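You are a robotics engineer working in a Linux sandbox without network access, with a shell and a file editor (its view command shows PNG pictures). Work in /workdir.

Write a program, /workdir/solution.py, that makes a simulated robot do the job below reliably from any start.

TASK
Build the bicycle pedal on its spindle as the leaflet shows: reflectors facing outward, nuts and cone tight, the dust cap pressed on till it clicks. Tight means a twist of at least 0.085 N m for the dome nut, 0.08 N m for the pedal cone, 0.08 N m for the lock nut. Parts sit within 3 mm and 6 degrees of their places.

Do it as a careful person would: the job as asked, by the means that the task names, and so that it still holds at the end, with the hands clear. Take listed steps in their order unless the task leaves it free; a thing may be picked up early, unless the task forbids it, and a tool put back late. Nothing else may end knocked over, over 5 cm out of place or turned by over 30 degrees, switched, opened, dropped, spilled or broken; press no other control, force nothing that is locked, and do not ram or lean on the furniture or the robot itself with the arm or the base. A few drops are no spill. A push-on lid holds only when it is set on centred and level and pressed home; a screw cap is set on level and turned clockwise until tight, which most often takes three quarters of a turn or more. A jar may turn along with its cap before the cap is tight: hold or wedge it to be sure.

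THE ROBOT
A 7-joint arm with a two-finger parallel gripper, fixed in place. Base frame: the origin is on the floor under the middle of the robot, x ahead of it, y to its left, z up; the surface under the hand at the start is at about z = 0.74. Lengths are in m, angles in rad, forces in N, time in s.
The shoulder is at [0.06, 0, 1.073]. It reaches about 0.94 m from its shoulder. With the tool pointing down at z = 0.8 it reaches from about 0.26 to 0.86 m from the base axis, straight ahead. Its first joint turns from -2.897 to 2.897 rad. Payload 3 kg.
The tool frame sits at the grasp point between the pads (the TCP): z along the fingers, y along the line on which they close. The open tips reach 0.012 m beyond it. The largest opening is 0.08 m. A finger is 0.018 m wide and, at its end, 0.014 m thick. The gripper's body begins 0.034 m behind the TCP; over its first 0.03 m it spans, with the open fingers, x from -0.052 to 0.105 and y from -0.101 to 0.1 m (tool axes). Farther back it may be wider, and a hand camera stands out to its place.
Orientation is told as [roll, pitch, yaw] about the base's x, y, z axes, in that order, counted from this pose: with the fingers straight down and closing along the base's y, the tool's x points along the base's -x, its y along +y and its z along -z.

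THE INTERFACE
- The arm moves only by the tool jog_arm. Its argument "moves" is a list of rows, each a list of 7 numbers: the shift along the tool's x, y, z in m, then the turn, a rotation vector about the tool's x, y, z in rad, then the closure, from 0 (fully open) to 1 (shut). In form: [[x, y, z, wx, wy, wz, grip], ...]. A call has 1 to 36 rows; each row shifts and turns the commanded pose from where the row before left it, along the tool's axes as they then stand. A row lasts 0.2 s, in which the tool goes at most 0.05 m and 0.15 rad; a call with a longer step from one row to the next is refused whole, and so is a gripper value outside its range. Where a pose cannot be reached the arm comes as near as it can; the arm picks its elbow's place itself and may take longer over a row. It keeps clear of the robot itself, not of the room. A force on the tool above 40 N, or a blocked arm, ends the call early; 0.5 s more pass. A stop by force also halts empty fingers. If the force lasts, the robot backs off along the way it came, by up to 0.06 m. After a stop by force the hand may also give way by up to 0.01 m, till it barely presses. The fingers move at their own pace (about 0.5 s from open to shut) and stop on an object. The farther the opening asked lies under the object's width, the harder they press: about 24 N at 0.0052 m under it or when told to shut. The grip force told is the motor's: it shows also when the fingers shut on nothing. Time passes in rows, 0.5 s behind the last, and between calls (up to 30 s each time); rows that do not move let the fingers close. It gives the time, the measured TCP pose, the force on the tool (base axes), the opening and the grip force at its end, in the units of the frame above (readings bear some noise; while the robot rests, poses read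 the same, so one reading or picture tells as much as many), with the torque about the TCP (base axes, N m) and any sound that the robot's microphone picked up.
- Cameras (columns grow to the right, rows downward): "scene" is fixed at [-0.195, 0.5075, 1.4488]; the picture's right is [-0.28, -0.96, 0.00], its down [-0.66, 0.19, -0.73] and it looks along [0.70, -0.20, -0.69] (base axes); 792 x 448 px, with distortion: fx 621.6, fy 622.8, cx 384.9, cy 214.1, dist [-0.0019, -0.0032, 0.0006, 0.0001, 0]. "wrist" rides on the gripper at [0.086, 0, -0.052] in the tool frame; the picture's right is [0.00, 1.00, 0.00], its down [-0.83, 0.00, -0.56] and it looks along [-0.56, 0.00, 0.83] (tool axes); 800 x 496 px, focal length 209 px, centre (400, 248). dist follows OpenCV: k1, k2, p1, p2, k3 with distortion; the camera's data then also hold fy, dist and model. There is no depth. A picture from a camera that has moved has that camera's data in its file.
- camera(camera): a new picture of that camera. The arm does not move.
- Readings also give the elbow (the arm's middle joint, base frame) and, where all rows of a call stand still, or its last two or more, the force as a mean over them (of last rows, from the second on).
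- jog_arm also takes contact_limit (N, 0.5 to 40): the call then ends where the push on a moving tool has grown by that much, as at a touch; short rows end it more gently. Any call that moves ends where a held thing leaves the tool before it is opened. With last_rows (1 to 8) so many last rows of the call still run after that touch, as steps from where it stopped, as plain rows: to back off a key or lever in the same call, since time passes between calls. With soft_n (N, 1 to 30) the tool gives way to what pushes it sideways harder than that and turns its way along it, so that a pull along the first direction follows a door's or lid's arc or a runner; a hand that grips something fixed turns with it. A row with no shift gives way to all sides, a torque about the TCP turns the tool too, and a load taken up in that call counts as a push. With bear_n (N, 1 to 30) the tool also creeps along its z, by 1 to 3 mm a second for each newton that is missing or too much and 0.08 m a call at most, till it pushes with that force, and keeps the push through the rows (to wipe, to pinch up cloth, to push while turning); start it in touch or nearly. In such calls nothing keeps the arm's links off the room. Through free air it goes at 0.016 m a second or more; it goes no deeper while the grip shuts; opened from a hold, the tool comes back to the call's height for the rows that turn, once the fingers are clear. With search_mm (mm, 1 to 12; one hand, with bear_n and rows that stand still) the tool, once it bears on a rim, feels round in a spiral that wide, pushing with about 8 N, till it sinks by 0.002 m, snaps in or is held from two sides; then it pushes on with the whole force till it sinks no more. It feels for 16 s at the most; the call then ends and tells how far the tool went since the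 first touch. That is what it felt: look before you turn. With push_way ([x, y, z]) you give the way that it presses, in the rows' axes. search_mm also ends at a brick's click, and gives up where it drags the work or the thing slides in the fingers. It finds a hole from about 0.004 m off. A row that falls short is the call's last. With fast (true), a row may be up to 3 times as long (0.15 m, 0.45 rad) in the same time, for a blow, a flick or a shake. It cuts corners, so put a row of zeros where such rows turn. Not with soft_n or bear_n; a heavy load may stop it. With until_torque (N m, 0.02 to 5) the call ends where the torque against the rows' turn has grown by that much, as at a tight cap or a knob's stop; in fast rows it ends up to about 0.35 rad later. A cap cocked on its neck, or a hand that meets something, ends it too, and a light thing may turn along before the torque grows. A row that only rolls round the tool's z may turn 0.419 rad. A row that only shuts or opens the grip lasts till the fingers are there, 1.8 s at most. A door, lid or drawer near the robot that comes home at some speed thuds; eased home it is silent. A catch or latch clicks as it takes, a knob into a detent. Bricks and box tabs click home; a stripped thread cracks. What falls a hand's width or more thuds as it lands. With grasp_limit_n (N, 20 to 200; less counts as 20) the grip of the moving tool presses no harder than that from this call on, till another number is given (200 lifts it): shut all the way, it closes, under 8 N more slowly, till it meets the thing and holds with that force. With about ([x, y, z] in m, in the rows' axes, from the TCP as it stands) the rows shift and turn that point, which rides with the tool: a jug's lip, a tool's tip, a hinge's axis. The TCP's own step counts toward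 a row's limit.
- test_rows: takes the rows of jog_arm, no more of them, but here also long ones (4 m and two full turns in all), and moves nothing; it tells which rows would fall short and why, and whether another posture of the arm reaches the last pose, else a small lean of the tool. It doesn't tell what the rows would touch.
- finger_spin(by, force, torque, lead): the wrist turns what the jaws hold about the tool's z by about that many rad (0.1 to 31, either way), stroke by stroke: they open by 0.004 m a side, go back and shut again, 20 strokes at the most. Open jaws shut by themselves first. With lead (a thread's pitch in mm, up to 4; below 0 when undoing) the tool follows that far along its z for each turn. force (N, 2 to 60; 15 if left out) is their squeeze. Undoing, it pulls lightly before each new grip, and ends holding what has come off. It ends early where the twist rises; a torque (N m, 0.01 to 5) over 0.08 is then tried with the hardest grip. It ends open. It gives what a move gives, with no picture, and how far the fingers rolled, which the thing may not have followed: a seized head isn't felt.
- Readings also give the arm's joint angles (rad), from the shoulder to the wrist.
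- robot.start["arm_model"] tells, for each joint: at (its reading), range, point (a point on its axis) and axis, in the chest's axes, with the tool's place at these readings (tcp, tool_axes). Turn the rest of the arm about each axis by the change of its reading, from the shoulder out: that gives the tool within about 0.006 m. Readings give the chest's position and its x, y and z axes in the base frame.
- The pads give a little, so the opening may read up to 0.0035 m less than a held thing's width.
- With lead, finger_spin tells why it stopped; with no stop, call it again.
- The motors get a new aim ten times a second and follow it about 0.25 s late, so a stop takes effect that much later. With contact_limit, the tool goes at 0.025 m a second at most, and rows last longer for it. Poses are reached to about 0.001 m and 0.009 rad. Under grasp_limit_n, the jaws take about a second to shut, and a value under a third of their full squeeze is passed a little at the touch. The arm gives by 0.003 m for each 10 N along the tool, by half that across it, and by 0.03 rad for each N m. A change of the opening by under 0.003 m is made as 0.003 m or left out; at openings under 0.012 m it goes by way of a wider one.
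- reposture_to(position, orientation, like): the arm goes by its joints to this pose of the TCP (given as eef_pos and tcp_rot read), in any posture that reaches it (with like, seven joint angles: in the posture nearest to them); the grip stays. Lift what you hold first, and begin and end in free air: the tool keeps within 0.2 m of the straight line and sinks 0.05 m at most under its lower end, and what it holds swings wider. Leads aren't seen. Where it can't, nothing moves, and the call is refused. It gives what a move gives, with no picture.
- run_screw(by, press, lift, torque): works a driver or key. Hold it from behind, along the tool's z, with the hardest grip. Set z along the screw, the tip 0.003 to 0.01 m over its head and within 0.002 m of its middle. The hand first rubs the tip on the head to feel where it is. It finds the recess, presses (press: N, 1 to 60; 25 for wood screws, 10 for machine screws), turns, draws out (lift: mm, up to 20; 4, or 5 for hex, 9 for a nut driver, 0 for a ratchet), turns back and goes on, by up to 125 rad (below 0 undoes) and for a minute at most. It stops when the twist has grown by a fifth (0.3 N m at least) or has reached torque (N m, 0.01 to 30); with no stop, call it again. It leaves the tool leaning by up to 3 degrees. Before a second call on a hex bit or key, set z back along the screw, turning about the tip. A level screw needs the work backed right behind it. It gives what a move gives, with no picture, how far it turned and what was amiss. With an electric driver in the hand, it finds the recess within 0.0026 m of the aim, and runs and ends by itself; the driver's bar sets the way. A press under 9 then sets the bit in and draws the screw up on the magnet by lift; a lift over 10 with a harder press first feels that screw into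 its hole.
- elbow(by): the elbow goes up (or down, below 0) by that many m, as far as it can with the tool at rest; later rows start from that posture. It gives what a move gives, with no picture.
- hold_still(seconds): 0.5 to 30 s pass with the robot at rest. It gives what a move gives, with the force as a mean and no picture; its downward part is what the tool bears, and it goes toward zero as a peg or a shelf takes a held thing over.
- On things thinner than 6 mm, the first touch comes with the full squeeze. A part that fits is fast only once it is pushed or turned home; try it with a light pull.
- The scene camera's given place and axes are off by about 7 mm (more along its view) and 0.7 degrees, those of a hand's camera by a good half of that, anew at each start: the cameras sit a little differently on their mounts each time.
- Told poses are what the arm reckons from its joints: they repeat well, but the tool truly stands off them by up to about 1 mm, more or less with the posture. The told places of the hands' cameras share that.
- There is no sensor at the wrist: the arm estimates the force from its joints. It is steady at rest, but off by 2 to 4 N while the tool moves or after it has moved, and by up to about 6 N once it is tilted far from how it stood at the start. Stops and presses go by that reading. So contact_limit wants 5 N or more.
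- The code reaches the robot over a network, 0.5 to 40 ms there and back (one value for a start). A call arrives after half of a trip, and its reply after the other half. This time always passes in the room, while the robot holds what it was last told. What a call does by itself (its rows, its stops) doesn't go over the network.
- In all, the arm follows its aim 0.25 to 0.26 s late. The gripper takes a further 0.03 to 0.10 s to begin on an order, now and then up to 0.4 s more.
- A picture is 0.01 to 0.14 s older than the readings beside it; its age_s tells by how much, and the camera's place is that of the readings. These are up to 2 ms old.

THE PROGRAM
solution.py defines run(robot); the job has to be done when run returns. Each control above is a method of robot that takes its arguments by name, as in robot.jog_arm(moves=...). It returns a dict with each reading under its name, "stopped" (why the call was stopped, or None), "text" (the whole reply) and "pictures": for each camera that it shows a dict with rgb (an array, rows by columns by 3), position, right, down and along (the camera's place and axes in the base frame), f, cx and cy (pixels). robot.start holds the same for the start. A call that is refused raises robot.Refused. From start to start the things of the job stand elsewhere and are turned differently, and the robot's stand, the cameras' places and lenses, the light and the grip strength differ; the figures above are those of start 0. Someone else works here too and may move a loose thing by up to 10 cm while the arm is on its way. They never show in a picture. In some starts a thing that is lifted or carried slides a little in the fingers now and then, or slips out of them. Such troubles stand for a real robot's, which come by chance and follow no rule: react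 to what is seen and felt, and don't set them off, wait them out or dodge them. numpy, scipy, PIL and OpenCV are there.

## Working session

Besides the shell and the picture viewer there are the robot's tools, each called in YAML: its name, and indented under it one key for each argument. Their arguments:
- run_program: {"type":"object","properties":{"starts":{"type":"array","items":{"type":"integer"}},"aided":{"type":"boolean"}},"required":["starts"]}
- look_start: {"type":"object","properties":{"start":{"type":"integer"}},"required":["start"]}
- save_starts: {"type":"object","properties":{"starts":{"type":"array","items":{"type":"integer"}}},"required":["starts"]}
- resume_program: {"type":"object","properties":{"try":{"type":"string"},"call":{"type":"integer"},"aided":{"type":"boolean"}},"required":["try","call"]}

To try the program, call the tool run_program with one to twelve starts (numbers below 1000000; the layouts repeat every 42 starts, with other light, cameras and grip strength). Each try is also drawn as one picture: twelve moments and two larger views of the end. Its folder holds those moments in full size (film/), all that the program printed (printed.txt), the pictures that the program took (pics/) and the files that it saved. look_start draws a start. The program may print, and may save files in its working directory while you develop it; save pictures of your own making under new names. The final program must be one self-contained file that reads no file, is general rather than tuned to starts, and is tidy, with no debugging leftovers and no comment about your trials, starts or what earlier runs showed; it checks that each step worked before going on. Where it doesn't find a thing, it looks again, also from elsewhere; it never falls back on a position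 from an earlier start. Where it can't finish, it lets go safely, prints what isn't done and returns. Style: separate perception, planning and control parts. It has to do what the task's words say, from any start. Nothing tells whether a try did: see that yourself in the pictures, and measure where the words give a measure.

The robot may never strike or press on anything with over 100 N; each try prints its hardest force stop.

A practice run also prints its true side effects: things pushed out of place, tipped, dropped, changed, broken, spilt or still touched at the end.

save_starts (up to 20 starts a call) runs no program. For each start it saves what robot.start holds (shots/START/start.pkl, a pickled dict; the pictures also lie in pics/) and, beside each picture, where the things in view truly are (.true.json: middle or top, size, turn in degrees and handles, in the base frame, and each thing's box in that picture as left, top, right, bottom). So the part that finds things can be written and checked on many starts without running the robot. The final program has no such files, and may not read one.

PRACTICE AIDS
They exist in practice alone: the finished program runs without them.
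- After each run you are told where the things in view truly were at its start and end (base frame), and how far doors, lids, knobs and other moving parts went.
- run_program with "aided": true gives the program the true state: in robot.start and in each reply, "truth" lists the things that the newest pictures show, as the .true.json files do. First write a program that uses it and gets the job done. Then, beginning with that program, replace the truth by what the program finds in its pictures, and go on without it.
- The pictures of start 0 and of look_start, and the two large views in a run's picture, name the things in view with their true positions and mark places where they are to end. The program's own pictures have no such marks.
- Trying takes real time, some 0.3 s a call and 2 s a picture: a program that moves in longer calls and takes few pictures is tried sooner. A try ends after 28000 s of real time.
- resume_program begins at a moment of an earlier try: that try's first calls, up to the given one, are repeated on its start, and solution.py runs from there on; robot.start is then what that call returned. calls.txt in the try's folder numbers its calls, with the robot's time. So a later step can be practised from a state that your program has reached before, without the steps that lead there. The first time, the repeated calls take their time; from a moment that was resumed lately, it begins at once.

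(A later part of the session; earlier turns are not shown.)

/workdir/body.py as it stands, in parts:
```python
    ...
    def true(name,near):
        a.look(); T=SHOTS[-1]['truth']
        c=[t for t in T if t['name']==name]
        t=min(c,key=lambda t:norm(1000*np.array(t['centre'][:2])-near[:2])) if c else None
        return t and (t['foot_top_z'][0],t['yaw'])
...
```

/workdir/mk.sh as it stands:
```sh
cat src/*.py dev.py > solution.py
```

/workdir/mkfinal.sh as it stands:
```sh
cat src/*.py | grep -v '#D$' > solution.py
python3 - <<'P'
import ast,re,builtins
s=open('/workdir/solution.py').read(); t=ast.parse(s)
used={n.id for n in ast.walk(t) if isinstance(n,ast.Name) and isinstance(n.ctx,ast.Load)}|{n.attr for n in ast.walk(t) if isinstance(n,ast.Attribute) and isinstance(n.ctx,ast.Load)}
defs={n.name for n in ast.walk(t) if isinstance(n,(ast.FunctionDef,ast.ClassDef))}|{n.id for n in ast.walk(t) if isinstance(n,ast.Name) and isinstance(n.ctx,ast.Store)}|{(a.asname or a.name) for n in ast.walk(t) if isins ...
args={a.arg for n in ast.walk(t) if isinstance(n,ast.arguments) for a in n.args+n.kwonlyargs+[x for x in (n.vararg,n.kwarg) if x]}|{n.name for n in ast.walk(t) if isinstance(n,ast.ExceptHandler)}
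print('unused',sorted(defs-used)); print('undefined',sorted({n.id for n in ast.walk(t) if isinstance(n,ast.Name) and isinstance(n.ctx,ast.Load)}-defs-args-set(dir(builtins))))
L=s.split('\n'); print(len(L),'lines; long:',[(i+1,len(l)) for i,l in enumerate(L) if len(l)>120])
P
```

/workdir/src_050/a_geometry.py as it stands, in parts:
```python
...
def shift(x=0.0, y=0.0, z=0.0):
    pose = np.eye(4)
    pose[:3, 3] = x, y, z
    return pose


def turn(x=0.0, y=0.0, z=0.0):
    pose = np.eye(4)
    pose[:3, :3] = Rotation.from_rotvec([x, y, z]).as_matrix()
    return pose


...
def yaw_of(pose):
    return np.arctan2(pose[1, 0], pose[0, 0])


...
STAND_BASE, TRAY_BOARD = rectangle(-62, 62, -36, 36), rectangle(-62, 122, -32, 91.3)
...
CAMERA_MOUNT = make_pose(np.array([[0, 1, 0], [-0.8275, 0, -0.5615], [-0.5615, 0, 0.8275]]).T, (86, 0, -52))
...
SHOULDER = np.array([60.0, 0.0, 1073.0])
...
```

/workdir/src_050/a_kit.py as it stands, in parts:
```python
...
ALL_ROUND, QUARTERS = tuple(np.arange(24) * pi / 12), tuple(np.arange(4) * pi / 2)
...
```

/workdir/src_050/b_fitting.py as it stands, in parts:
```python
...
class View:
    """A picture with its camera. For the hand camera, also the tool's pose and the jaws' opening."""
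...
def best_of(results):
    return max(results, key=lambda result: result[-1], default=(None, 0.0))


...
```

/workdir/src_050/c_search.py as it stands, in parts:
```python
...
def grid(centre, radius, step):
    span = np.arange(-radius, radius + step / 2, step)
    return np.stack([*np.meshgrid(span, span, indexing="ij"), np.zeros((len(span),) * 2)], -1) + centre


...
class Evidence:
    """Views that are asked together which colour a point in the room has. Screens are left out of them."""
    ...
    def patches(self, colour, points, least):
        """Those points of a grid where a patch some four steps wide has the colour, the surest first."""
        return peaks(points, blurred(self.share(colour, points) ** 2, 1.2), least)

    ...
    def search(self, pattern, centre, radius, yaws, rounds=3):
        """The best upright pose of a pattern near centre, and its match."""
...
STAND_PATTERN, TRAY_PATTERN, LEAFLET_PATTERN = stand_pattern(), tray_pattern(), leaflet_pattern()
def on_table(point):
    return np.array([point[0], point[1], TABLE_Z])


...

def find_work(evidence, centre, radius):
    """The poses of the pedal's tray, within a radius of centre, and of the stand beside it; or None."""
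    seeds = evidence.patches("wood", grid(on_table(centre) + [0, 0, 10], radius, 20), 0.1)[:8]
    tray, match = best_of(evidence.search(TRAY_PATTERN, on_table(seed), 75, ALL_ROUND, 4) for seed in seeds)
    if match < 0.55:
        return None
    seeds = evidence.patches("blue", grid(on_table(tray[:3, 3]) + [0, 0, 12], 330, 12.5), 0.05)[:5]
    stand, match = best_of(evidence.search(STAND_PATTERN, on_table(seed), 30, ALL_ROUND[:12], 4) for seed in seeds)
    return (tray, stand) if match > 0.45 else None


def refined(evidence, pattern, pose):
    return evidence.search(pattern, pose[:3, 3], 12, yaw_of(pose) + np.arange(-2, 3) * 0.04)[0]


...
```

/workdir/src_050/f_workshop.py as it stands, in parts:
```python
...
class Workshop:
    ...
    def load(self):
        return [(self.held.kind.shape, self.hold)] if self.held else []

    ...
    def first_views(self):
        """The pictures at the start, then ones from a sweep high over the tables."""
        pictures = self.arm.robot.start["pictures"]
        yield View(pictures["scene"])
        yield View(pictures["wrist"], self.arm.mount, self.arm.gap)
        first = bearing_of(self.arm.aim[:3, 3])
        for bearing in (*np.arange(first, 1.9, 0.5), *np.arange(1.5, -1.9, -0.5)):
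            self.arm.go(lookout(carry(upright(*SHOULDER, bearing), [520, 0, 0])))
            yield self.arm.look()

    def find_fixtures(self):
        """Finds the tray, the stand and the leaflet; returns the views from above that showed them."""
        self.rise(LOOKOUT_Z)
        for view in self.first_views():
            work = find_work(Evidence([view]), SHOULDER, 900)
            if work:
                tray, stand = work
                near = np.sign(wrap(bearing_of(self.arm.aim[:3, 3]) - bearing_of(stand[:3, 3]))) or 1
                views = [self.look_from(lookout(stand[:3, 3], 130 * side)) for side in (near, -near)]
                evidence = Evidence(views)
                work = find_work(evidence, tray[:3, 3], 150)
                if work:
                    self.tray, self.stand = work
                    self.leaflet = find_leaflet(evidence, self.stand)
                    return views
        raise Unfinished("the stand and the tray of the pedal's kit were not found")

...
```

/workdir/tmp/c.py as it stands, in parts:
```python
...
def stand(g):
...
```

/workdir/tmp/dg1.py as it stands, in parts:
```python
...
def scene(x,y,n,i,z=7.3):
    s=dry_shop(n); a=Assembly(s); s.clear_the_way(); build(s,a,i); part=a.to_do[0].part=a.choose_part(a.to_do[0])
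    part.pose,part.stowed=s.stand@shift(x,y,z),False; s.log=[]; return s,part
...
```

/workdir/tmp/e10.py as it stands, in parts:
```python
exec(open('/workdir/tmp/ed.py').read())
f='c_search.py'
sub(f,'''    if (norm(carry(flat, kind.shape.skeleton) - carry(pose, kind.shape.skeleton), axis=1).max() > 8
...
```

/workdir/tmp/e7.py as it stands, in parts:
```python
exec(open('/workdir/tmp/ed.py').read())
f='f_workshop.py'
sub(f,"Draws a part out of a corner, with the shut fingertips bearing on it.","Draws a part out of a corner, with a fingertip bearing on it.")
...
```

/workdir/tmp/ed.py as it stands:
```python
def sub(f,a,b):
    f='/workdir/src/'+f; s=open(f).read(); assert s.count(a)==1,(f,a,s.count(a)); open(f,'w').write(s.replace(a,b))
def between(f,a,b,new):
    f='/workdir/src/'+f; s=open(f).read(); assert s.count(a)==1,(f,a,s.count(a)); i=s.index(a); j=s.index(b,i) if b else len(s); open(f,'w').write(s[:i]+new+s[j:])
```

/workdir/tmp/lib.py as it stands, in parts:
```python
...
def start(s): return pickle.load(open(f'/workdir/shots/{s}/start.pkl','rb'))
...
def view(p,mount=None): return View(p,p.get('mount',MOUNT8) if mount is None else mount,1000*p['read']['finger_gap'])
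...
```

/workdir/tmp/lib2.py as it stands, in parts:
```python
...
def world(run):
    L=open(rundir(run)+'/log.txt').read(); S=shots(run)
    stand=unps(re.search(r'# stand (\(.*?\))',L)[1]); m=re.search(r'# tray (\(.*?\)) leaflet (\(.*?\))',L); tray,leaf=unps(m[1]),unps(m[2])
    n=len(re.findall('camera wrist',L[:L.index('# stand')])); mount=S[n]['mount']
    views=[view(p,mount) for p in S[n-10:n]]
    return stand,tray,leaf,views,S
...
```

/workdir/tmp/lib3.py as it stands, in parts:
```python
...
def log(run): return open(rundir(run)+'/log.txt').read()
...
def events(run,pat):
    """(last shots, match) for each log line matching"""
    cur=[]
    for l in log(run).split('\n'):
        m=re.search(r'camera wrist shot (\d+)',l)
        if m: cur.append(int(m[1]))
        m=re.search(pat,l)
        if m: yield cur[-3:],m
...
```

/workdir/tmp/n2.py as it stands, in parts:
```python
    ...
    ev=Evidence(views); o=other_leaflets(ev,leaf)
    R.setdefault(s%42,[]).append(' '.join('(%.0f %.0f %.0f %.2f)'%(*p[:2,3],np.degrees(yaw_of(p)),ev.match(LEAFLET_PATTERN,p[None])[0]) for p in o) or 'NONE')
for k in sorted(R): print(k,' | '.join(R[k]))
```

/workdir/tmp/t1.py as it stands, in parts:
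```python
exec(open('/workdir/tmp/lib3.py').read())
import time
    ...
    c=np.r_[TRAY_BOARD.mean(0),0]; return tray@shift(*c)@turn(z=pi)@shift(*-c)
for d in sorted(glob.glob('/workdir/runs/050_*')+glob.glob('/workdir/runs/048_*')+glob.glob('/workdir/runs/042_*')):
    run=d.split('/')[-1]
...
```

View /workdir/tmp/m1.png

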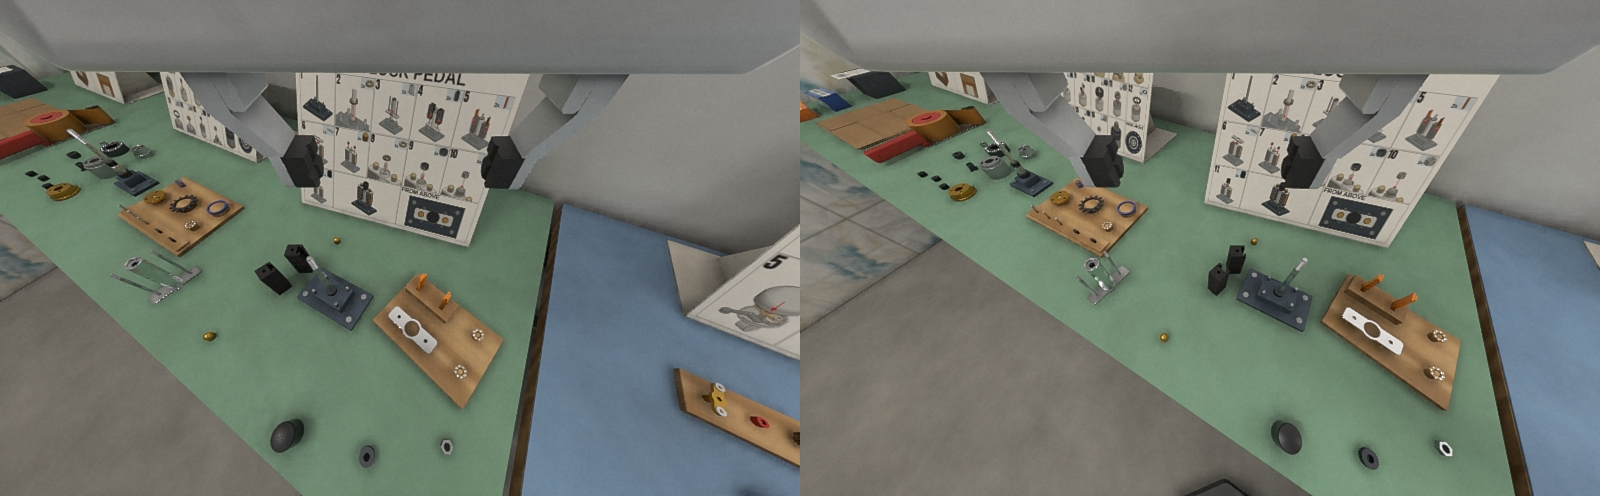

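```bash
cd /workdir; python3 - <<'E'
exec(open('tmp/ed.py').read())
between('c_search.py','def find_work(','    seeds = evidence.patches("blue"','''def find_work(evidence, centre, radius, least):
    """The poses of the pedal's tray, within a radius of centre and with at least that match, and of its stand."""
    seeds = evidence.patches("wood", grid(on_table(centre) + [0, 0, 10], radius, 20), 0.1)[:8]
    boards = [evidence.search(TRAY_PATTERN, on_table(seed), 75, ALL_ROUND, 4)[0] for seed in seeds]
    middle = shift(*TRAY_BOARD.mean(0))     # only the parts on it tell which way round the board lies
    ways = [board @ middle @ turn(z=angle) @ inv(middle) for board in boards for angle in QUARTERS]
    tray, match = best_of(evidence.search(TRAY_PATTERN, way[:3, 3], 24, yaw_of(way) + np.arange(-2, 3) * 0.06, 4)
                          for way in ways)
    if match < least:
        return None
''')
sub('f_workshop.py','find_work(Evidence([view]), SHOULDER, 900)','find_work(Evidence([view]), SHOULDER, 900, 0.6)')
sub('f_workshop.py','find_work(evidence, tray[:3, 3], 150)','find_work(evidence, tray[:3, 3], 150, 0.8)')
E
sed -n '/^def find_work/,/^def refined/p' src/c_search.py; grep -n "^def shift" -A3 src/a_geometry.py
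cat > tmp/t2.py <<'E'
exec(open('/workdir/tmp/lib3.py').read())
import time
src=open('/workdir/src/c_search.py').read()
src=src[src.index('def find_work'):src.index('def refined')].replace('    if match < least:','    M.append(match)\n    if match < least:').replace('    return (tray, stand) if','    M.append(match)\n    return (tray, stand) if'); exec(src)
for d in sorted(glob.glob('/workdir/runs/050_*')+glob.glob('/workdir/runs/048_*')+glob.glob('/workdir/runs/042_*')+glob.glob('/workdir/runs/03[567]_*')):
    run=d.split('/')[-1]
    try: stand,tray,leaf,views,S=world(run)
    except Exception as e: continue
    views=[view(p,CAMERA_MOUNT) for p in S[len(S)-len(S):][:2]] if len(re.findall('camera wrist',log(run)[:log(run).index('# stand')]))==10 else views[:2]
    M=[]; t0=time.time(); w=find_work(Evidence(views),tray[:3,3],150,.8)
    print(run[4:],np.round(M,2),w and '%.0f %.0f'%(norm((w[0]-tray)[:3,3]),norm((w[1]-stand)[:3,3])),'%.1fs'%(time.time()-t0),end=' | ',flush=True)
print()
for s in range(42):
    st=start(s); o=[]
    for v in (View(st['pictures']['scene']),View(st['pictures']['wrist'],CAMERA_MOUNT,80)):
        M=[]; w=find_work(Evidence([v]),SHOULDER,900,.6)
        T=[t for t in json.load(open(glob.glob(f'/workdir/shots/{s}/**/*scene.true.json',recursive=True)[0]))] if 0 else None
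        o.append('%s %s'%(np.round(M,2),w and w[0][:2,3].round()))
    print(s,*o,end=' | ',flush=True)
E
python3 tmp/t2.py
```

```text
def find_work(evidence, centre, radius, least):
    """The poses of the pedal's tray, within a radius of centre and with at least that match, and of its stand."""
    seeds = evidence.patches("wood", grid(on_table(centre) + [0, 0, 10], radius, 20), 0.1)[:8]
    boards = [evidence.search(TRAY_PATTERN, on_table(seed), 75, ALL_ROUND, 4)[0] for seed in seeds]
    middle = shift(*TRAY_BOARD.mean(0))     # only the parts on it tell which way round the board lies
    ways = [board @ middle @ turn(z=angle) @ inv(middle) for board in boards for angle in QUARTERS]
    tray, match = best_of(evidence.search(TRAY_PATTERN, way[:3, 3], 24, yaw_of(way) + np.arange(-2, 3) * 0.06, 4)
                          for way in ways)
    if match < least:
        return None
    seeds = evidence.patches("blue", grid(on_table(tray[:3, 3]) + [0, 0, 12], 330, 12.5), 0.05)[:5]
    stand, match = best_of(evidence.search(STAND_PATTERN, on_table(seed), 30, ALL_ROUND[:12], 4) for seed in seeds)
    return (tray, stand) if match > 0.45 else None


def refined(evidence, pattern, pose):
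24:def shift(x=0.0, y=0.0, z=0.0):
25-    pose = np.eye(4)
26-    pose[:3, 3] = x, y, z
27-    return pose
start11 [1.16 0.92] 8 6 0.2s | start21 [1.12 0.95] 9 5 0.1s | start24 [1.13 0.96] 6 4 0.1s | start30 [1.22 0.96] 2 5 0.1s | start32 [1.19 0.93] 4 2 0.1s | start33 [1.26 0.94] 4 3 0.1s | start36 [1.13 0.95] 3 1 0.2s | start37 [1.18 0.99] 6 6 0.1s | start44 [1.18 0.93] 4 1 0.1s | start53 [1.2  0.98] 4 3 0.1s | start72 [1.12 0.95] 1 2 0.1s | start76 [1.1  0.85] 8 1 0.1s | start77 [1.21 0.98] 3 3 0.1s | start79 [1.18 0.97] 8 7 0.1s | start80 [1.12 1.  ] 7 9 0.1s | start81 [1.14 0.99] 6 6 0.1s | start82 [1.19 0.92] 2 4 0.1s | start83 [1.09 0.8 ] 6 2 0.1s | start43 [1.2  0.98] 4 5 0.1s | start46 [1.21 0.84] 8 6 0.1s | start51 [1.17 0.98] 6 5 0.1s | start54 [1.21 0.9 ] 4 6 0.1s | start55 [1.18 0.95] 5 4 0.1s | start63 [1.12 0.92] 5 3 0.1s | start66 [1.16 0.92] 4 4 0.1s | start72 [1.12 0.95] 2 3 0.1s | start75 [1.19 0.95] 2 3 0.1s | start83 [1.1  0.82] 7 4 0.1s | start100 [1.17 0.85] 2 1 0.1s | start84 [1.05 0.77] 8 9 0.1s | start87 [1.25 0.95] 5 4 0.1s | start89 [1.21 0.92] 3 4 0.1s | start90 [1.07 0.86] 2 5 0.1s | start91 [0.95 0.83] 2 2 0.1s | start92 [0.97 0.74] 6 6 0.1s | start94 [1.14 0.94] 7 6 0.1s | start98 [1.24 0.92] 4 2 0.1s | start99 [1.12 0.98] 5 7 0.2s | start1047 [1.06 0.97] 8 5 0.1s | start1048 [1.1  0.82] 5 3 0.1s | start1049 [1.23 0.98] 7 6 0.1s | start1050 [1.05 0.72] 3 1 0.2s | start1051 [1.23 0.97] 7 4 0.1s | start1052 [1.19 0.91] 4 3 0.2s | start1053 [1.26 0.91] 3 5 0.1s | start1054 [1.21 0.96] 4 5 0.2s | start1055 [1.09 0.91] 4 6 0.2s | start1056 [1.09 0.87] 2 5 0.2s | start1057 [1.11 0.96] 3 3 0.2s | start1058 [0.96 0.95] 4 5 0.2s | start1059 [1.19 0.93] 86 3 0.2s | start1060 [1.1  0.93] 7 5 0.1s | start1061 [1.1  0.93] 5 3 0.2s | start1062 [1.21 0.98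] 3 3 0.1s | start1063 [1.23 0.88] 5 5 0.1s | start1064 [1.2  0.91] 7 4 0.2s | start1065 [1.18 0.97] 3 2 0.1s | start1066 [1.25 0.88] 4 5 0.2s | start1067 [1.03 0.83] 10 4 0.2s | 
0 [1.07 0.74] [511. 248.] [0.87 0.7 ] [509. 252.] | 1 [1.19 1.  ] [326. 438.] [0.84 0.75] [326. 442.] | 2 [1.18 0.92] [515. 572.] [0.63 0.47] [515. 560.] | 3 [1.02 0.92] [465. 332.] [1.09 0.97] [440. 337.] | 4 [0.97 0.88] [426. 453.] [1.06 0.93] [411. 460.] | 5 [1.12 0.91] [311. 475.] [0.83 0.73] [329. 465.] | 6 [1.19 0.93] [ 545. -472.] [0.93 0.7 ] [ 560. -465.] | 7 [1.13 0.97] [428. 566.] [0.89 0.83] [421. 570.] | 8 [1.15 0.87] [420. 438.] [1.11 0.96] [416. 442.] | 9 [0.99 0.86] [364. 514.] [1.08 0.83] [372. 513.] | 10 [1.12 0.95] [724.  19.] [0.83 0.81] [714.  35.] | 11 [1.04 0.94] [521. 461.] [1.04 0.87] [528. 460.] | 12 [1.03 0.93] [422. 425.] [1.04 0.66] [432. 423.] | 13 [1.12 0.96] [524. 458.] [0.6 0.6] [538. 452.] | 14 [1.11 0.86] [449. 419.] [0.89 0.8 ] [458. 421.] | 15 [1.06 0.93] [ 437. -496.] [1.08 0.81] [ 413. -494.] | 16 [1.12 0.92] [404. 569.] [1.02 0.84] [398. 556.] | 17 [1.1  0.89] [518. 384.] [1.13 0.99] [502. 387.] | 18 [1.11 0.91] [395. 508.] [0.89 0.74] [387. 498.] | 19 [1.04 0.91] [366. 543.] [0.99 0.85] [372. 532.] | 20 [0.86 0.91] [547. 130.] [0.84 0.77] [542. 173.] | 21 [1.04 0.88] [569. 543.] [0.73 0.69] [569. 544.] | 22 [1.04 0.9 ] [ 486. -545.] [1.03 0.85] [ 492. -543.] | 23 [1.08 0.87] [429. 363.] [0.75 0.63] [443. 371.] | 24 [1.03 0.86] [373. 410.] [1.1  0.97] [382. 404.] | 25 [1.24 0.99] [473. 543.] [0.97 1.  ] [461. 538.] | 26 [0.89 0.79] [506. 436.] [0.79 0.75] [516. 430.] | 27 [0.99 0.91] [492. 504.] [1.   0.92] [508. 500.] | 28 [0.91 0.88] [789.  10.] [0.4] None | 29 [1.11 0.89] [403. 458.] [0.76 0.54] [400. 452.] | 30 [1.09 0.94] [426. 529.] [1.11 1.01] [407.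 537.] | 31 [0.95 0.89] [377. 425.] [1.2 1. ] [379. 434.] | 32 [1.14 0.93] [378. 391.] [0.75 0.7 ] [398. 362.] | 33 [1.08 0.95] [298. 498.] [0.66 0.24] None | 34 [1.11 0.89] [484. 351.] [0.74 0.57] [483. 351.] | 35 [1.21 0.97] [599. 142.] [1.03 0.87] [604. 138.] | 36 [1.12 0.77] [566. 365.] [0.66 0.64] [552. 379.] | 37 [1.06 0.91] [455. 508.] [1.08 1.02] [438. 534.] | 38 [0.94 0.92] [421. 486.] [0.99 0.76] [436. 471.] | 39 [1.02 0.87] [676. -47.] [0.85 0.81] [700. -52.] | 40 [1.1  0.75] [535. 389.] [0.74 0.51] [534. 401.] | 41 [1.18 0.92] [411. 461.] [0.83 0.58] [422. 453.] | 
```

```bash
cd /workdir; awk '/STEP tread/{f=1} f' runs/050_start1063/log.txt | grep -v "  lead\|edges\|neighbour" | cut -c1-200 | head -60
```

```text
# STEP tread
166 r516 jog_arm {'moves': 2} t300 [480.1 603.2 911.4] [-0.002, -0.002, -0.26] F[-0.3, 0.8, -0.7] M[-0.25, -0.02, 0.22] g30.9/0 q-0.21
167 r516 jog_arm {'moves': 1} t301 [480.1 603.1 911.4] [-0.002, -0.002, -0.26] F[-0.3, 0.8, -0.7] M[-0.24, -0.02, 0.23] g38.1/0 q-0.21
168 r518 jog_arm {'moves': 18} t305 [406.7 484.2 854.8] [0.0, 0.002, 1.63] F[0.0, 1.2, -0.4] M[-0.14, -0.05, 0.1] g38.1/0 q0.08
169 camera wrist shot 40
#  confirm tread (406.52 483.38 739.98 yaw -87.3 tilt 0.0 0.0) moved 0.4 0.78
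170 r521 jog_arm {'moves': 2} t307 [406.9 484.2 836.1] [0.0, 0.002, 1.62] F[-0.5, 0.6, 0.3] M[-0.18, -0.1, 0.3] g38.1/0 q0.08
171 camera wrist shot 41
#  confirm tread (406.50 483.01 739.97 yaw -87.2 tilt 0.0 0.0) moved 0.4 0.71
172 r526 jog_arm {'moves': 9, 'contact_limit': 9} t311 [407.2 483.4 809.9] [0.0, 0.002, 1.621] F[1.5, 0.9, -0.2] M[-0.17, 0.04, 0.18] g38.1/0 q0.08
173 r527 jog_arm {'moves': 1} t312 [407.1 483.4 809.9] [0.002, 0.002, 1.619] F[1.4, 0.8, -0.2] M[-0.18, 0.06, 0.18] g22.4/23 q0.08
174 camera wrist shot 42
#   at rest: off [0 0] change [0 0 0] [0 0 0] 0
#  took tread gap 22.4 lean -0 twist 38 hold (0.45 -0.14 -70.16 yaw 179.9 tilt -0.0 0.1)
175 r529 jog_arm {'moves': 3} t313 [407.1 483.1 834.8] [0.0, 0.002, 1.622] F[1.0, 0.4, -1.3] M[-0.02, -0.05, 0.04] g22.4/24 q0.08
176 r533 jog_arm {'moves': 24} t317 [434.4 584.9 970.6] [0.001, 0.0, -0.066] F[0.5, -0.3, -0.6] M[0.09, -0.17, 0.36] g0.0/18 q-0.21 {'heard': 'thud', 'stopped in row 17': 'the held thing left the tool
# SETBACK the part has left the fingers [434. 584. 971.]
177 r534 jog_arm {'moves': 1} t318 [434.2 584.9 970.3] [0.001, 0.0, -0.064] F[0.4, 0.3, -1.0] M[-0.03, -0.16, 0.28] g9.9/0 q-0.21 {'heard': 'thud, thud, thud, thud'}
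178 r535 jog_arm {'moves': 5} t319 [434.  584.7 990.3] [0.001, 0.0, -0.064] F[0.2, -0.8, -1.6] M[0.08, 0.03, 0.12] g9.9/0 q-0.21 {'heard': 'thud, thud'}
179 r536 jog_arm {'moves': 6} t321 [480.1 602.9 911.8] [0.001, 0.0, -0.26] F[0.3, 0.3, -0.6] M[0.11, 0.01, 0.0] g9.9/0 q-0.21
180 camera wrist shot 43
181 r539 jog_arm {'moves': 15} t325 [469.2 621.3 911.8] [-0.004, 0.002, 1.309] F[-0.3, -0.1, -0.1] M[0.09, -0.07, 0.09] g9.9/0 q0.05
182 camera wrist shot 44
183 r542 jog_arm {'moves': 18} t329 [450.9 603.7 912.1] [0.002, 0.002, -2.883] F[0.9, 0.1, 0.2] M[0.0, -0.15, 0.15] g9.9/0 q0.42
184 camera wrist shot 45
#  frame (0.51 -0.41 38.47 yaw 0.2 tilt -0.1 -0.1)
#  seen tread (0.05 -0.00 0.37 yaw -5.8 tilt -0.2 -0.2) 0.14
185 r557 jog_arm {'moves': 4} t334 [449.8 602.5 911.2] [0.002, 0.002, -2.883] F[1.1, 0.2, -0.1] M[0.04, 0.04, 0.09] g9.9/0 q0.42
186 camera wrist shot 46
187 r560 jog_arm {'moves': 18} t338 [468.9 621.2 911. ] [0.002, -0.002, 1.309] F[1.1, 0.2, -0.6] M[-0.09, -0.02, 0.11] g9.9/0 q0.07
188 camera wrist shot 47
189 r563 jog_arm {'moves': 15} t342 [479.4 603.7 912.1] [0.003, 0.0, -0.262] F[1.0, 0.4, -1.7] M[-0.05, 0.02, 0.34] g9.9/0 q-0.22
190 camera wrist shot 48
#  frame (0.49 -0.57 38.53 yaw 0.3 tilt -0.1 -0.1)
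#  seen tread (-0.01 -0.17 0.75 yaw 5.1 tilt -0.2 -0.1) 0.14
191 r571 test_rows {'moves': 5} every row is in reach
192 r573 jog_arm {'moves': 15} t348 [424.6 568.1 868.2] [0.0, -0.154, 0.998] F[-0.5, 0.5, -0.1] M[-0.2, -0.2, 0.11] g9.9/0 q-0.00
193 camera wrist shot 49
194 r574 test_rows {'moves': 6} every row is in reach
195 r577 jog_arm {'moves': 17} t352 [414.9 552.4 864.5] [-0.304, 0.007, 2.598] F[0.1, 0.2, -2.0] M[-0.02, -0.04, 0.19] g9.9/0 q0.29
196 camera wrist shot 50
197 r578 test_rows {'moves': 6} every row is in reach
198 r580 jog_arm {'moves': 17} t357 [424.4 568.1 867.9] [0.0, 0.148, -2.141] F[-0.4, 0.3, -0.4] M[-0.19, -0.2, 0.21] g9.9/0 q0.62
199 r580 elbow {'by': 0.2} t358 [424.3 568.1 867.9] [0.0, 0.148, -2.141] F[-0.4, 0.4, -0.3] M[-0.11, -0.07, 0.18] g9.9/0 q0.29 {'out of reach, approached as far as the arm can': 'row 1'}
#   elbow -97 -> -43 [-0.3 -0.1 -0.2]
200 camera wrist shot 51
#  SIGHTING tread [434. 584. 740.] (483.99 601.78 747.23 yaw -139.7 tilt 0.7 -26.6) -0.01
201 r595 jog_arm {'moves': 31} t370 [ 539.9  484.3 1064.4] [0.0, 0.002, 0.979] F[-0.6, 0.4, -0.3] M[-0.19, -0.05, 0.01] g9.9/0 q-0.09
202 camera wrist shot 52
203 r598 jog_arm {'moves': 10} t373 [ 323.5  629.  1064.6] [0.0, 0.002, 0.981] F[1.8, 0.0, 0.0] M[0.02, 0.14, 0.0] g9.9/0 q0.01
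204 camera wrist shot 53
205 r601 test_rows {'moves': 4} every row is in reach
206 r603 jog_arm {'moves': 14} t377 [378.2 378.8 869.6] [0.0, -0.003, 0.873] F[0.7, 1.2, -1.1] M[-0.1, 0.08, 0.24] g9.9/0 q-0.14
207 camera wrist shot 54
208 r604 test_rows {'moves': 5} every row is in reach
209 r606 jog_arm {'moves': 15} t380 [378.6 379.  869.5] [0.0, 0.0, 2.473] F[-0.6, 0.3, -1.2] M[0.0, -0.04, 0.07] g9.9/0 q0.09
210 camera wrist shot 55
211 r607 test_rows {'moves': 5} every row is in reach
212 r609 jog_arm {'moves': 15} t384 [377.7 378.8 869.4] [0.0, 0.004, -2.269] F[0.4, 0.2, -1.7] M[-0.06, -0.01, 0.09] g9.9/0 q0.25
213 camera wrist shot 56
```

```bash
cd /workdir; awk '/STEP tread/{f=1} f' runs/050_start1063/log.txt | grep -v "  lead\|edges\|neighbour\|camera wrist\|test_rows" | cut -c1-220 | awk '/accept/{g=1} g' | head -32; sed -n '/^def route/,/^def [a-z_]*(/p' src/d_planning.py; grep -n "^def " src/d_planning.py | tr '\n' ' '
```

```text
def route(start, goal, gap, obstacles, load=()):
    """Waypoints across and down to the goal. A load is kept low, so that it cannot fall far, till it has to climb."""
    def waypoint(share, height):
        tool = between(start, goal, share)
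        return drawn_in(shift(z=height - tool[2, 3]) @ tool, min(4, reach_left(start), reach_left(goal)))

    def clear_height(share, least):
        options = []
        for height in np.arange(least, max(least + 1, CEILING), 15):
            tool = waypoint(share, height)
            over_table = [lowest(shape, tool @ hold) - TABLE_Z - MARGIN for shape, hold in load]
            options.append((height, min(*clearances(tool, gap, obstacles, load), *over_table, MARGIN)))
            if options[-1][1] == MARGIN:
                break
        return best_of(options)[0]

    heights = [max(start[2, 3], TABLE_Z + 66) if load else max(start[2, 3], goal[2, 3], TABLE_Z + 110)]
    shares = np.linspace(0, 1, 1 + path_length(start, shift(z=(start - goal)[2, 3]) @ goal, 20, 0.2))
    for share in shares:
        heights.append(clear_height(share, heights[-1]))
    heights = [*heights[2:], max(heights[-1], goal[2, 3])]     # each climb is made one waypoint early
    tools = [waypoint(share, height) for share, height in zip(shares, heights)]
    corners = [tool for before, tool, after in zip(tools, tools[1:], tools[2:])
               if norm((before + after - 2 * tool)[:3, 3]) > 1 or reach_left(tool) < 6]
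    return [tools[0], *corners, tools[-1], goal]


def way_out(tool, gap, obstacles, load):
14:def outward_of(tool): 20:def wrist_of(tool): 24:def reach_left(tool): 28:def forearm_of(wrist): 37:def reachable(tool, spare=4.0): 46:def drawn_in(tool, spare=8.0): 54:def arm_balls(tool): 65:def gap_between(shape, pose, other, other_pose): 74:def clearances(tool, gap, obstacles, load=()): 89:def crowding(distances, wanted=15.0): 94:def ranked(options, extra_cost, limit): 106:def twist_cost(tool): 110:def lean_cost(lean): 114:def between(start, goal, share): 120:def path_length(start, goal, stride, sweep): 127:def route(start, goal, gap, obstacles, load=()): 154:def way_out(tool, gap, obstacles, load): 172:def tipped_outward(tool, angle): 178:def within_reach(place, heading): 183:def lookout(place, aside=0.0): 189:def viewpoints(place, twist, gap, obstacles): 209:def fingertips(tool, gap): 253:def fitting_options(part, pose, floor=TABLE_Z): 267:def fitting_grasps(part, room): 273:def erecting_grasps(kind, pose): 291:def grasps_near(aims, kind, pose, room): 311:def rescuing_grasps(kind, pose, room): 322:def searched_grasps(kind, pose, room, count=6000): 339:def landing_stances(kind, pose, hold): 354:def least_landing_cost(kind, pose, grasp): 358:def prospect(part, pose, room): 369:def landings(part, hold, width, spots, room): 380:def moving_grasps(part, spots, room, other_grasps=rescuing_grasps): 395:def raking_strokes(part, hold, room): 421:def dragging_strokes(part, room): 450:def hops(kind): 
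```

```bash
cd /workdir; awk '/STEP tread/{f=1} f' runs/050_start1063/log.txt | grep  "^#\|heard" | grep -v "  lead\|edges\|elbow" | cut -c1-200 | sed -n '8,60p'; grep -h "left the tool" runs/0[345]*/log.txt | grep -o "{'moves': [0-9]*\(, 'contact_limit': [0-9]*\)\?}\|stopped in row [0-9]*" | paste - - | tr -d "{}':" | sed 's/moves //; s/stopped in row//' | tr '\t\n' '/ '
```

```text
177 r534 jog_arm {'moves': 1} t318 [434.2 584.9 970.3] [0.001, 0.0, -0.064] F[0.4, 0.3, -1.0] M[-0.03, -0.16, 0.28] g9.9/0 q-0.21 {'heard': 'thud, thud, thud, thud'}
178 r535 jog_arm {'moves': 5} t319 [434.  584.7 990.3] [0.001, 0.0, -0.064] F[0.2, -0.8, -1.6] M[0.08, 0.03, 0.12] g9.9/0 q-0.21 {'heard': 'thud, thud'}
#  frame (0.51 -0.41 38.47 yaw 0.2 tilt -0.1 -0.1)
#  seen tread (0.05 -0.00 0.37 yaw -5.8 tilt -0.2 -0.2) 0.14
#  frame (0.49 -0.57 38.53 yaw 0.3 tilt -0.1 -0.1)
#  seen tread (-0.01 -0.17 0.75 yaw 5.1 tilt -0.2 -0.1) 0.14
#  neighbour dome nut moved 0.5 0.77
#  SIGHTING tread [434. 584. 740.] (483.99 601.78 747.23 yaw -139.7 tilt 0.7 -26.6) -0.01
#  neighbour lock nut moved 0.3 0.78
#  SIGHTING tread [378. 378. 740.] False 0.00
#  neighbour dust cap moved 5.9 0.59
#  neighbour dome nut moved 0.5 0.73
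#  SIGHTING tread [315. 531. 740.] False 0.00
#   flat 0.23 free 0.28
#   flat 0.23 free 0.25
#  SIGHTING tread [120. 945. 740.] (104.99 936.12 755.00 yaw 179.5 tilt 50.6 27.0) 0.36
#  neighbour dome nut moved 0.3 0.74
#  SIGHTING tread [495. 600. 740.] (472.90 592.03 758.76 yaw 17.5 tilt 1.3 -26.4) -0.02
# EXC Traceback (most recent call last):
25/ 12 28/ 5 3/ 3 3/ 3 3/ 3 13/ 7 29/ 25 3/ 3 22/ 6 36/ 36 3/ 3 24/ 14 25/ 17 36/ 36 35/ 15 31/ 22 31/ 10 36/ 10 10/ 9 24/ 22 3/ 3 16/ 14 9/ 6 20/ 6 9, contact_limit 6/ 1 15/ 2 18/ 5 14/ 6 14/ 6 29/ 19 11/ 7 5/ 4 24/ 12 3/ 3 33/ 14 3/ 3 12/ 7 12/ 4 3/ 3 3/ 3 3/ 3 5/ 4 36/ 8 13/ 9 15/ 8 11/ 5 15/ 4 29/ 28 18/ 9 17/ 15 36/ 28 22/ 4 25/ 12 19/ 5 17/ 10 16/ 4 11, contact_limit 6/ 1 23/ 10 14/ 11 29/ 13 14/ 4 3/ 3 36/ 4 3/ 3 13/ 10 13/ 4 24/ 17 3/ 3 
```

View /workdir/runs/050_start1063/film.png

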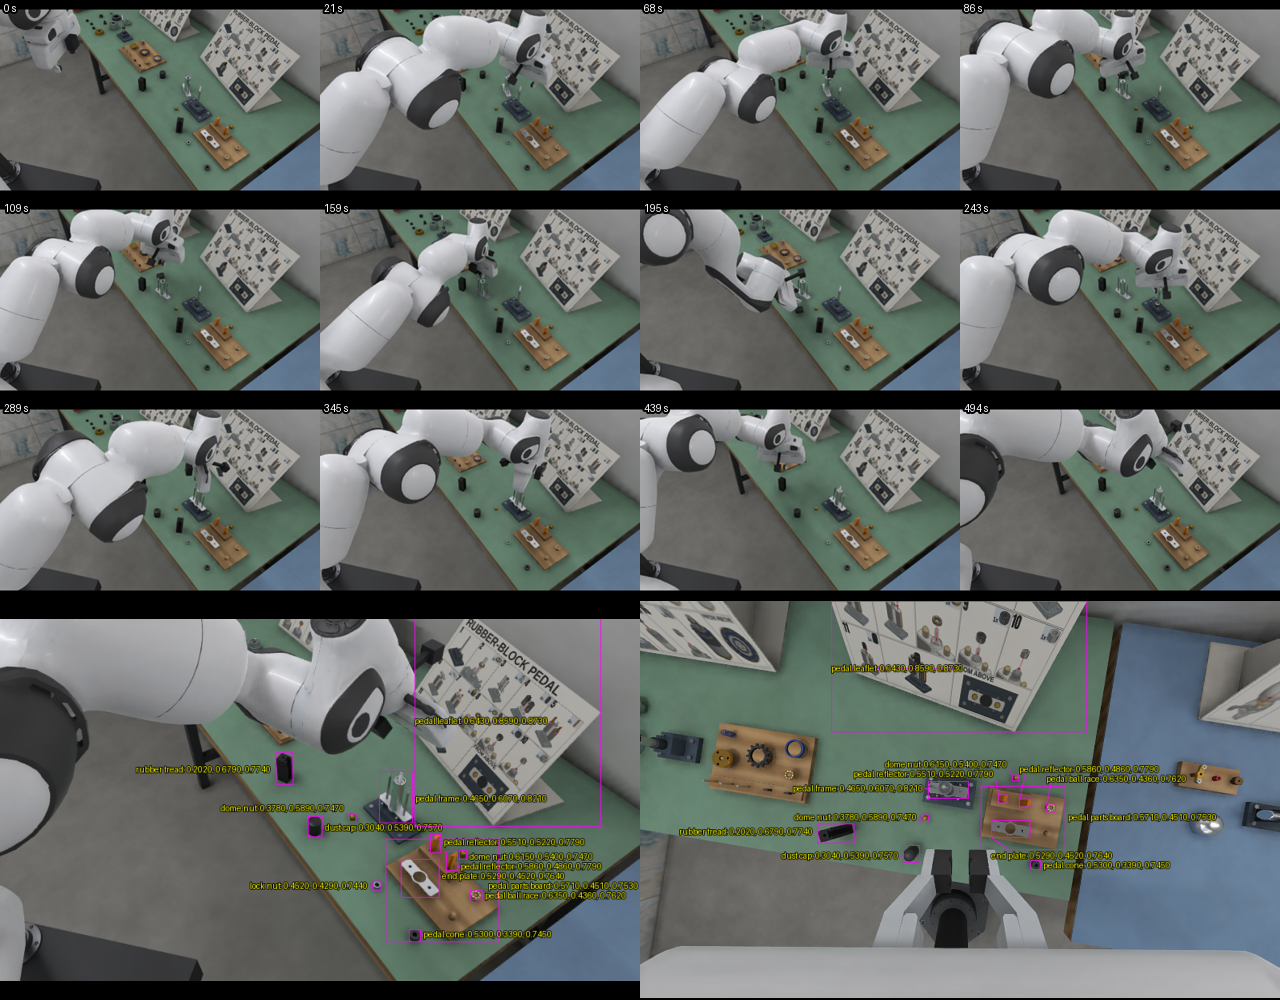

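```bash
cd /workdir; for r in 1058 1059; do n=$(grep -n "stops so far" runs/050_start$r/log.txt | head -1 | cut -d: -f1); sed -n "$((n-14)),$((n+5))p" runs/050_start$r/log.txt | grep -v "camera wrist" | cut -c1-250 | sed "s/{'stops so far': '1, the hardest at 40 N'}//"; echo; done
```

```text
292 r858 jog_arm {'moves': 18} t574 [269.4 522.7 884.5] [-0.004, -0.007, 2.834] F[0.6, -1.9, -0.1] M[0.33, 0.12, 0.05] g12.9/34 q0.45
#   in flight: change [-0.   -0.    0.07] [-0. -0. -0.] 0.74 0.74 <- 0.71
294 r860 jog_arm {'moves': 3} t575 [268.7 521.6 875.7] [-0.002, -0.007, 2.834] F[-1.0, -1.0, 0.5] M[0.26, -0.23, -0.06] g12.9/34 q0.45
#   line [-0.01  0.19]
295 r867 jog_arm {'moves': 5, 'contact_limit': 7} t576 [269.  521.6 871.4] [-0.002, -0.005, 2.834] F[-0.6, -1.2, 2.4] M[0.15, -0.05, -0.09] g12.9/34 q0.44
#   lowered to [ 0.33 -0.2   5.64] [-0.6 -1.2  2.4] False
296 r879 jog_arm {'moves': 9} t579 [268.9 521.9 871.2] [-0.002, -0.005, 1.796] F[0.0, -1.4, 0.2] M[0.09, -0.07, -0.07] g12.9/34 q0.28
297 r882 jog_arm {'moves': 1} t580 [268.9 521.9 871.2] [-0.002, -0.005, 1.787] F[0.1, -1.4, 0.7] M[0.11, -0.06, -0.07] g20.9/0 q0.28
298 r883 jog_arm {'moves': 9} t582 [269.9 521.4 868. ] [-0.004, 0.0, 2.836] F[-0.2, -1.8, 0.8] M[0.19, -0.08, -0.1] g20.9/0 q0.44
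299 r909 jog_arm {'moves': 30} t591 [269.7 521.8 867.9] [0.0, -0.002, 2.84] F[-0.2, -1.3, 0.0] M[0.23, 0.13, 0.03] g20.7/0 q0.45
300 r909 jog_arm {'moves': 2} t592 [269.6 521.9 868. ] [0.0, -0.002, 2.836] F[-0.2, -1.3, 0.0] M[0.22, 0.12, 0.04] g20.7/0 q0.45
301 r933 jog_arm {'moves': 30} t600 [269.5 521.8 867.5] [-0.002, 0.0, 2.842] F[0.1, -1.4, -1.4] M[0.27, -0.11, -0.09] g20.9/0 q0.43
302 r934 jog_arm {'moves': 2} t600 [269.5 521.8 867.5] [-0.002, 0.0, 2.838] F[0.1, -1.5, -1.3] M[0.29, -0.11, -0.09] g20.9/0 q0.43
303 r938 jog_arm {'moves': 30} t601 [269.5 521.5 867.8] [0.0, 0.003, 2.838] F[-0.2, -1.7, -1.2] M[0.19, 0.01, 0.03] g14.3/6 q0.43 {'stops so far': '1, the hardest at 40 N', 'stopped in row 1': 'the force on the tool passed its limit at 40 N (the read
304 r939 jog_arm {'moves': 1} t602 [269.6 521.5 867.8] [-0.002, 0.002, 2.838] F[-0.4, -1.5, -1.2] M[0.18, 0.0, 0.03] g22.4/0 q0.43 
305 r941 jog_arm {'moves': 2} t603 [269.9 521.5 866.6] [-0.007, -0.003, 2.838] F[-0.6, -1.4, -0.7] M[0.17, 0.04, -0.18] g22.4/0 q0.43 
306 r965 jog_arm {'moves': 30} t611 [269.7 522.  867.6] [-0.002, 0.0, 2.842] F[0.2, -1.2, 0.5] M[0.13, -0.05, -0.11] g20.9/0 q0.44 
307 r966 jog_arm {'moves': 2} t612 [269.5 522.1 867.6] [-0.002, 0.0, 2.838] F[0.1, -1.3, 0.3] M[0.13, -0.06, -0.1] g20.9/0 q0.44 
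308 r991 jog_arm {'moves': 30} t620 [269.3 522.1 867.8] [-0.003, -0.002, 2.845] F[-0.3, -0.6, 1.0] M[0.26, 0.03, -0.07] g20.7/0 q0.45 

143 r506 test_rows {'moves': 19} every row is in reach
144 r506 jog_arm {'moves': 2} t296 [300.1 429.3 859.8] [0.002, -0.003, 0.54] F[1.8, -0.6, 0.0] M[0.18, 0.05, 0.12] g27.4/0 q-0.31
145 r507 jog_arm {'moves': 1} t296 [300.1 429.3 859.9] [0.002, -0.003, 0.54] F[1.8, -0.6, 0.0] M[0.17, 0.05, 0.12] g32.4/0 q-0.31
146 r510 jog_arm {'moves': 32} t303 [293.9 425.8 849.6] [0.0, 0.782, -2.606] F[-1.3, -1.1, -0.6] M[-0.02, -0.19, 0.14] g32.4/0 q-0.33
#   flat 0.50 free 0.52
#  confirm ball race (298.29 426.27 749.30 yaw 116.5 tilt -51.3 -25.5) moved 5.1 0.50
148 r513 test_rows {'moves': 4} every row is in reach
149 r514 test_rows {'moves': 13} every row is in reach
150 r514 jog_arm {'moves': 3} t305 [291.3 421.9 781.8] [0.002, 0.789, -2.677] F[2.2, 0.1, -3.4] M[-0.03, 0.13, 0.33] g32.4/0 q-0.28
#   flat 0.44 free 0.45
#  confirm ball race (298.37 426.13 749.30 yaw 117.0 tilt -51.1 -26.0) moved 0.2 0.44
152 r518 jog_arm {'moves': 9, 'contact_limit': 9} t309 [291.4 421.7 755.6] [0.002, 0.787, -2.667] F[0.1, 0.1, -2.0] M[-0.07, 0.07, 0.24] g32.4/0 q-0.25
153 r518 jog_arm {'moves': 1} t310 [291.3 421.7 756.5] [0.002, 0.787, -2.667] F[0.9, -1.2, -2.6] M[0.12, 0.03, 0.25] g0.0/16 q-0.25 {'stops so far': '1, the hardest at 40 N', 'stopped in row 1': 'the force on the tool passed its limit at 40 N (the re
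# SETBACK the jaws closed to 0.0 mm on the ball race [291. 422. 756.]
154 r519 jog_arm {'moves': 1} t310 [291.3 421.7 756.5] [0.002, 0.787, -2.667] F[0.9, -1.1, -2.7] M[0.11, 0.03, 0.25] g10.1/0 q-0.25 
155 r523 jog_arm {'moves': 27} t316 [290.4 421.8 910. ] [0.002, 0.787, -2.667] F[1.3, 0.4, -4.3] M[-0.13, -0.01, -0.01] g10.1/0 q-0.33 
156 r524 jog_arm {'moves': 11} t319 [237.7 601.7 912.8] [0.0, 0.007, -2.878] F[1.1, -0.2, -0.2] M[0.01, 0.02, 0.1] g10.1/0 q0.03 
157 r525 jog_arm {'moves': 2} t320 [239.3 602.6 911.6] [0.0, -0.002, -2.878] F[0.6, -1.7, -1.5] M[0.09, 0.02, 0.23] g10.1/0 q0.03 
```

```bash
cd /workdir; sh mkfinal.sh; sh mk.sh; rm -rf src_051; cp -r src src_051
```

```text
unused ['_', '__init__', '__str__', 'run']
undefined []
2553 lines; long: []
```

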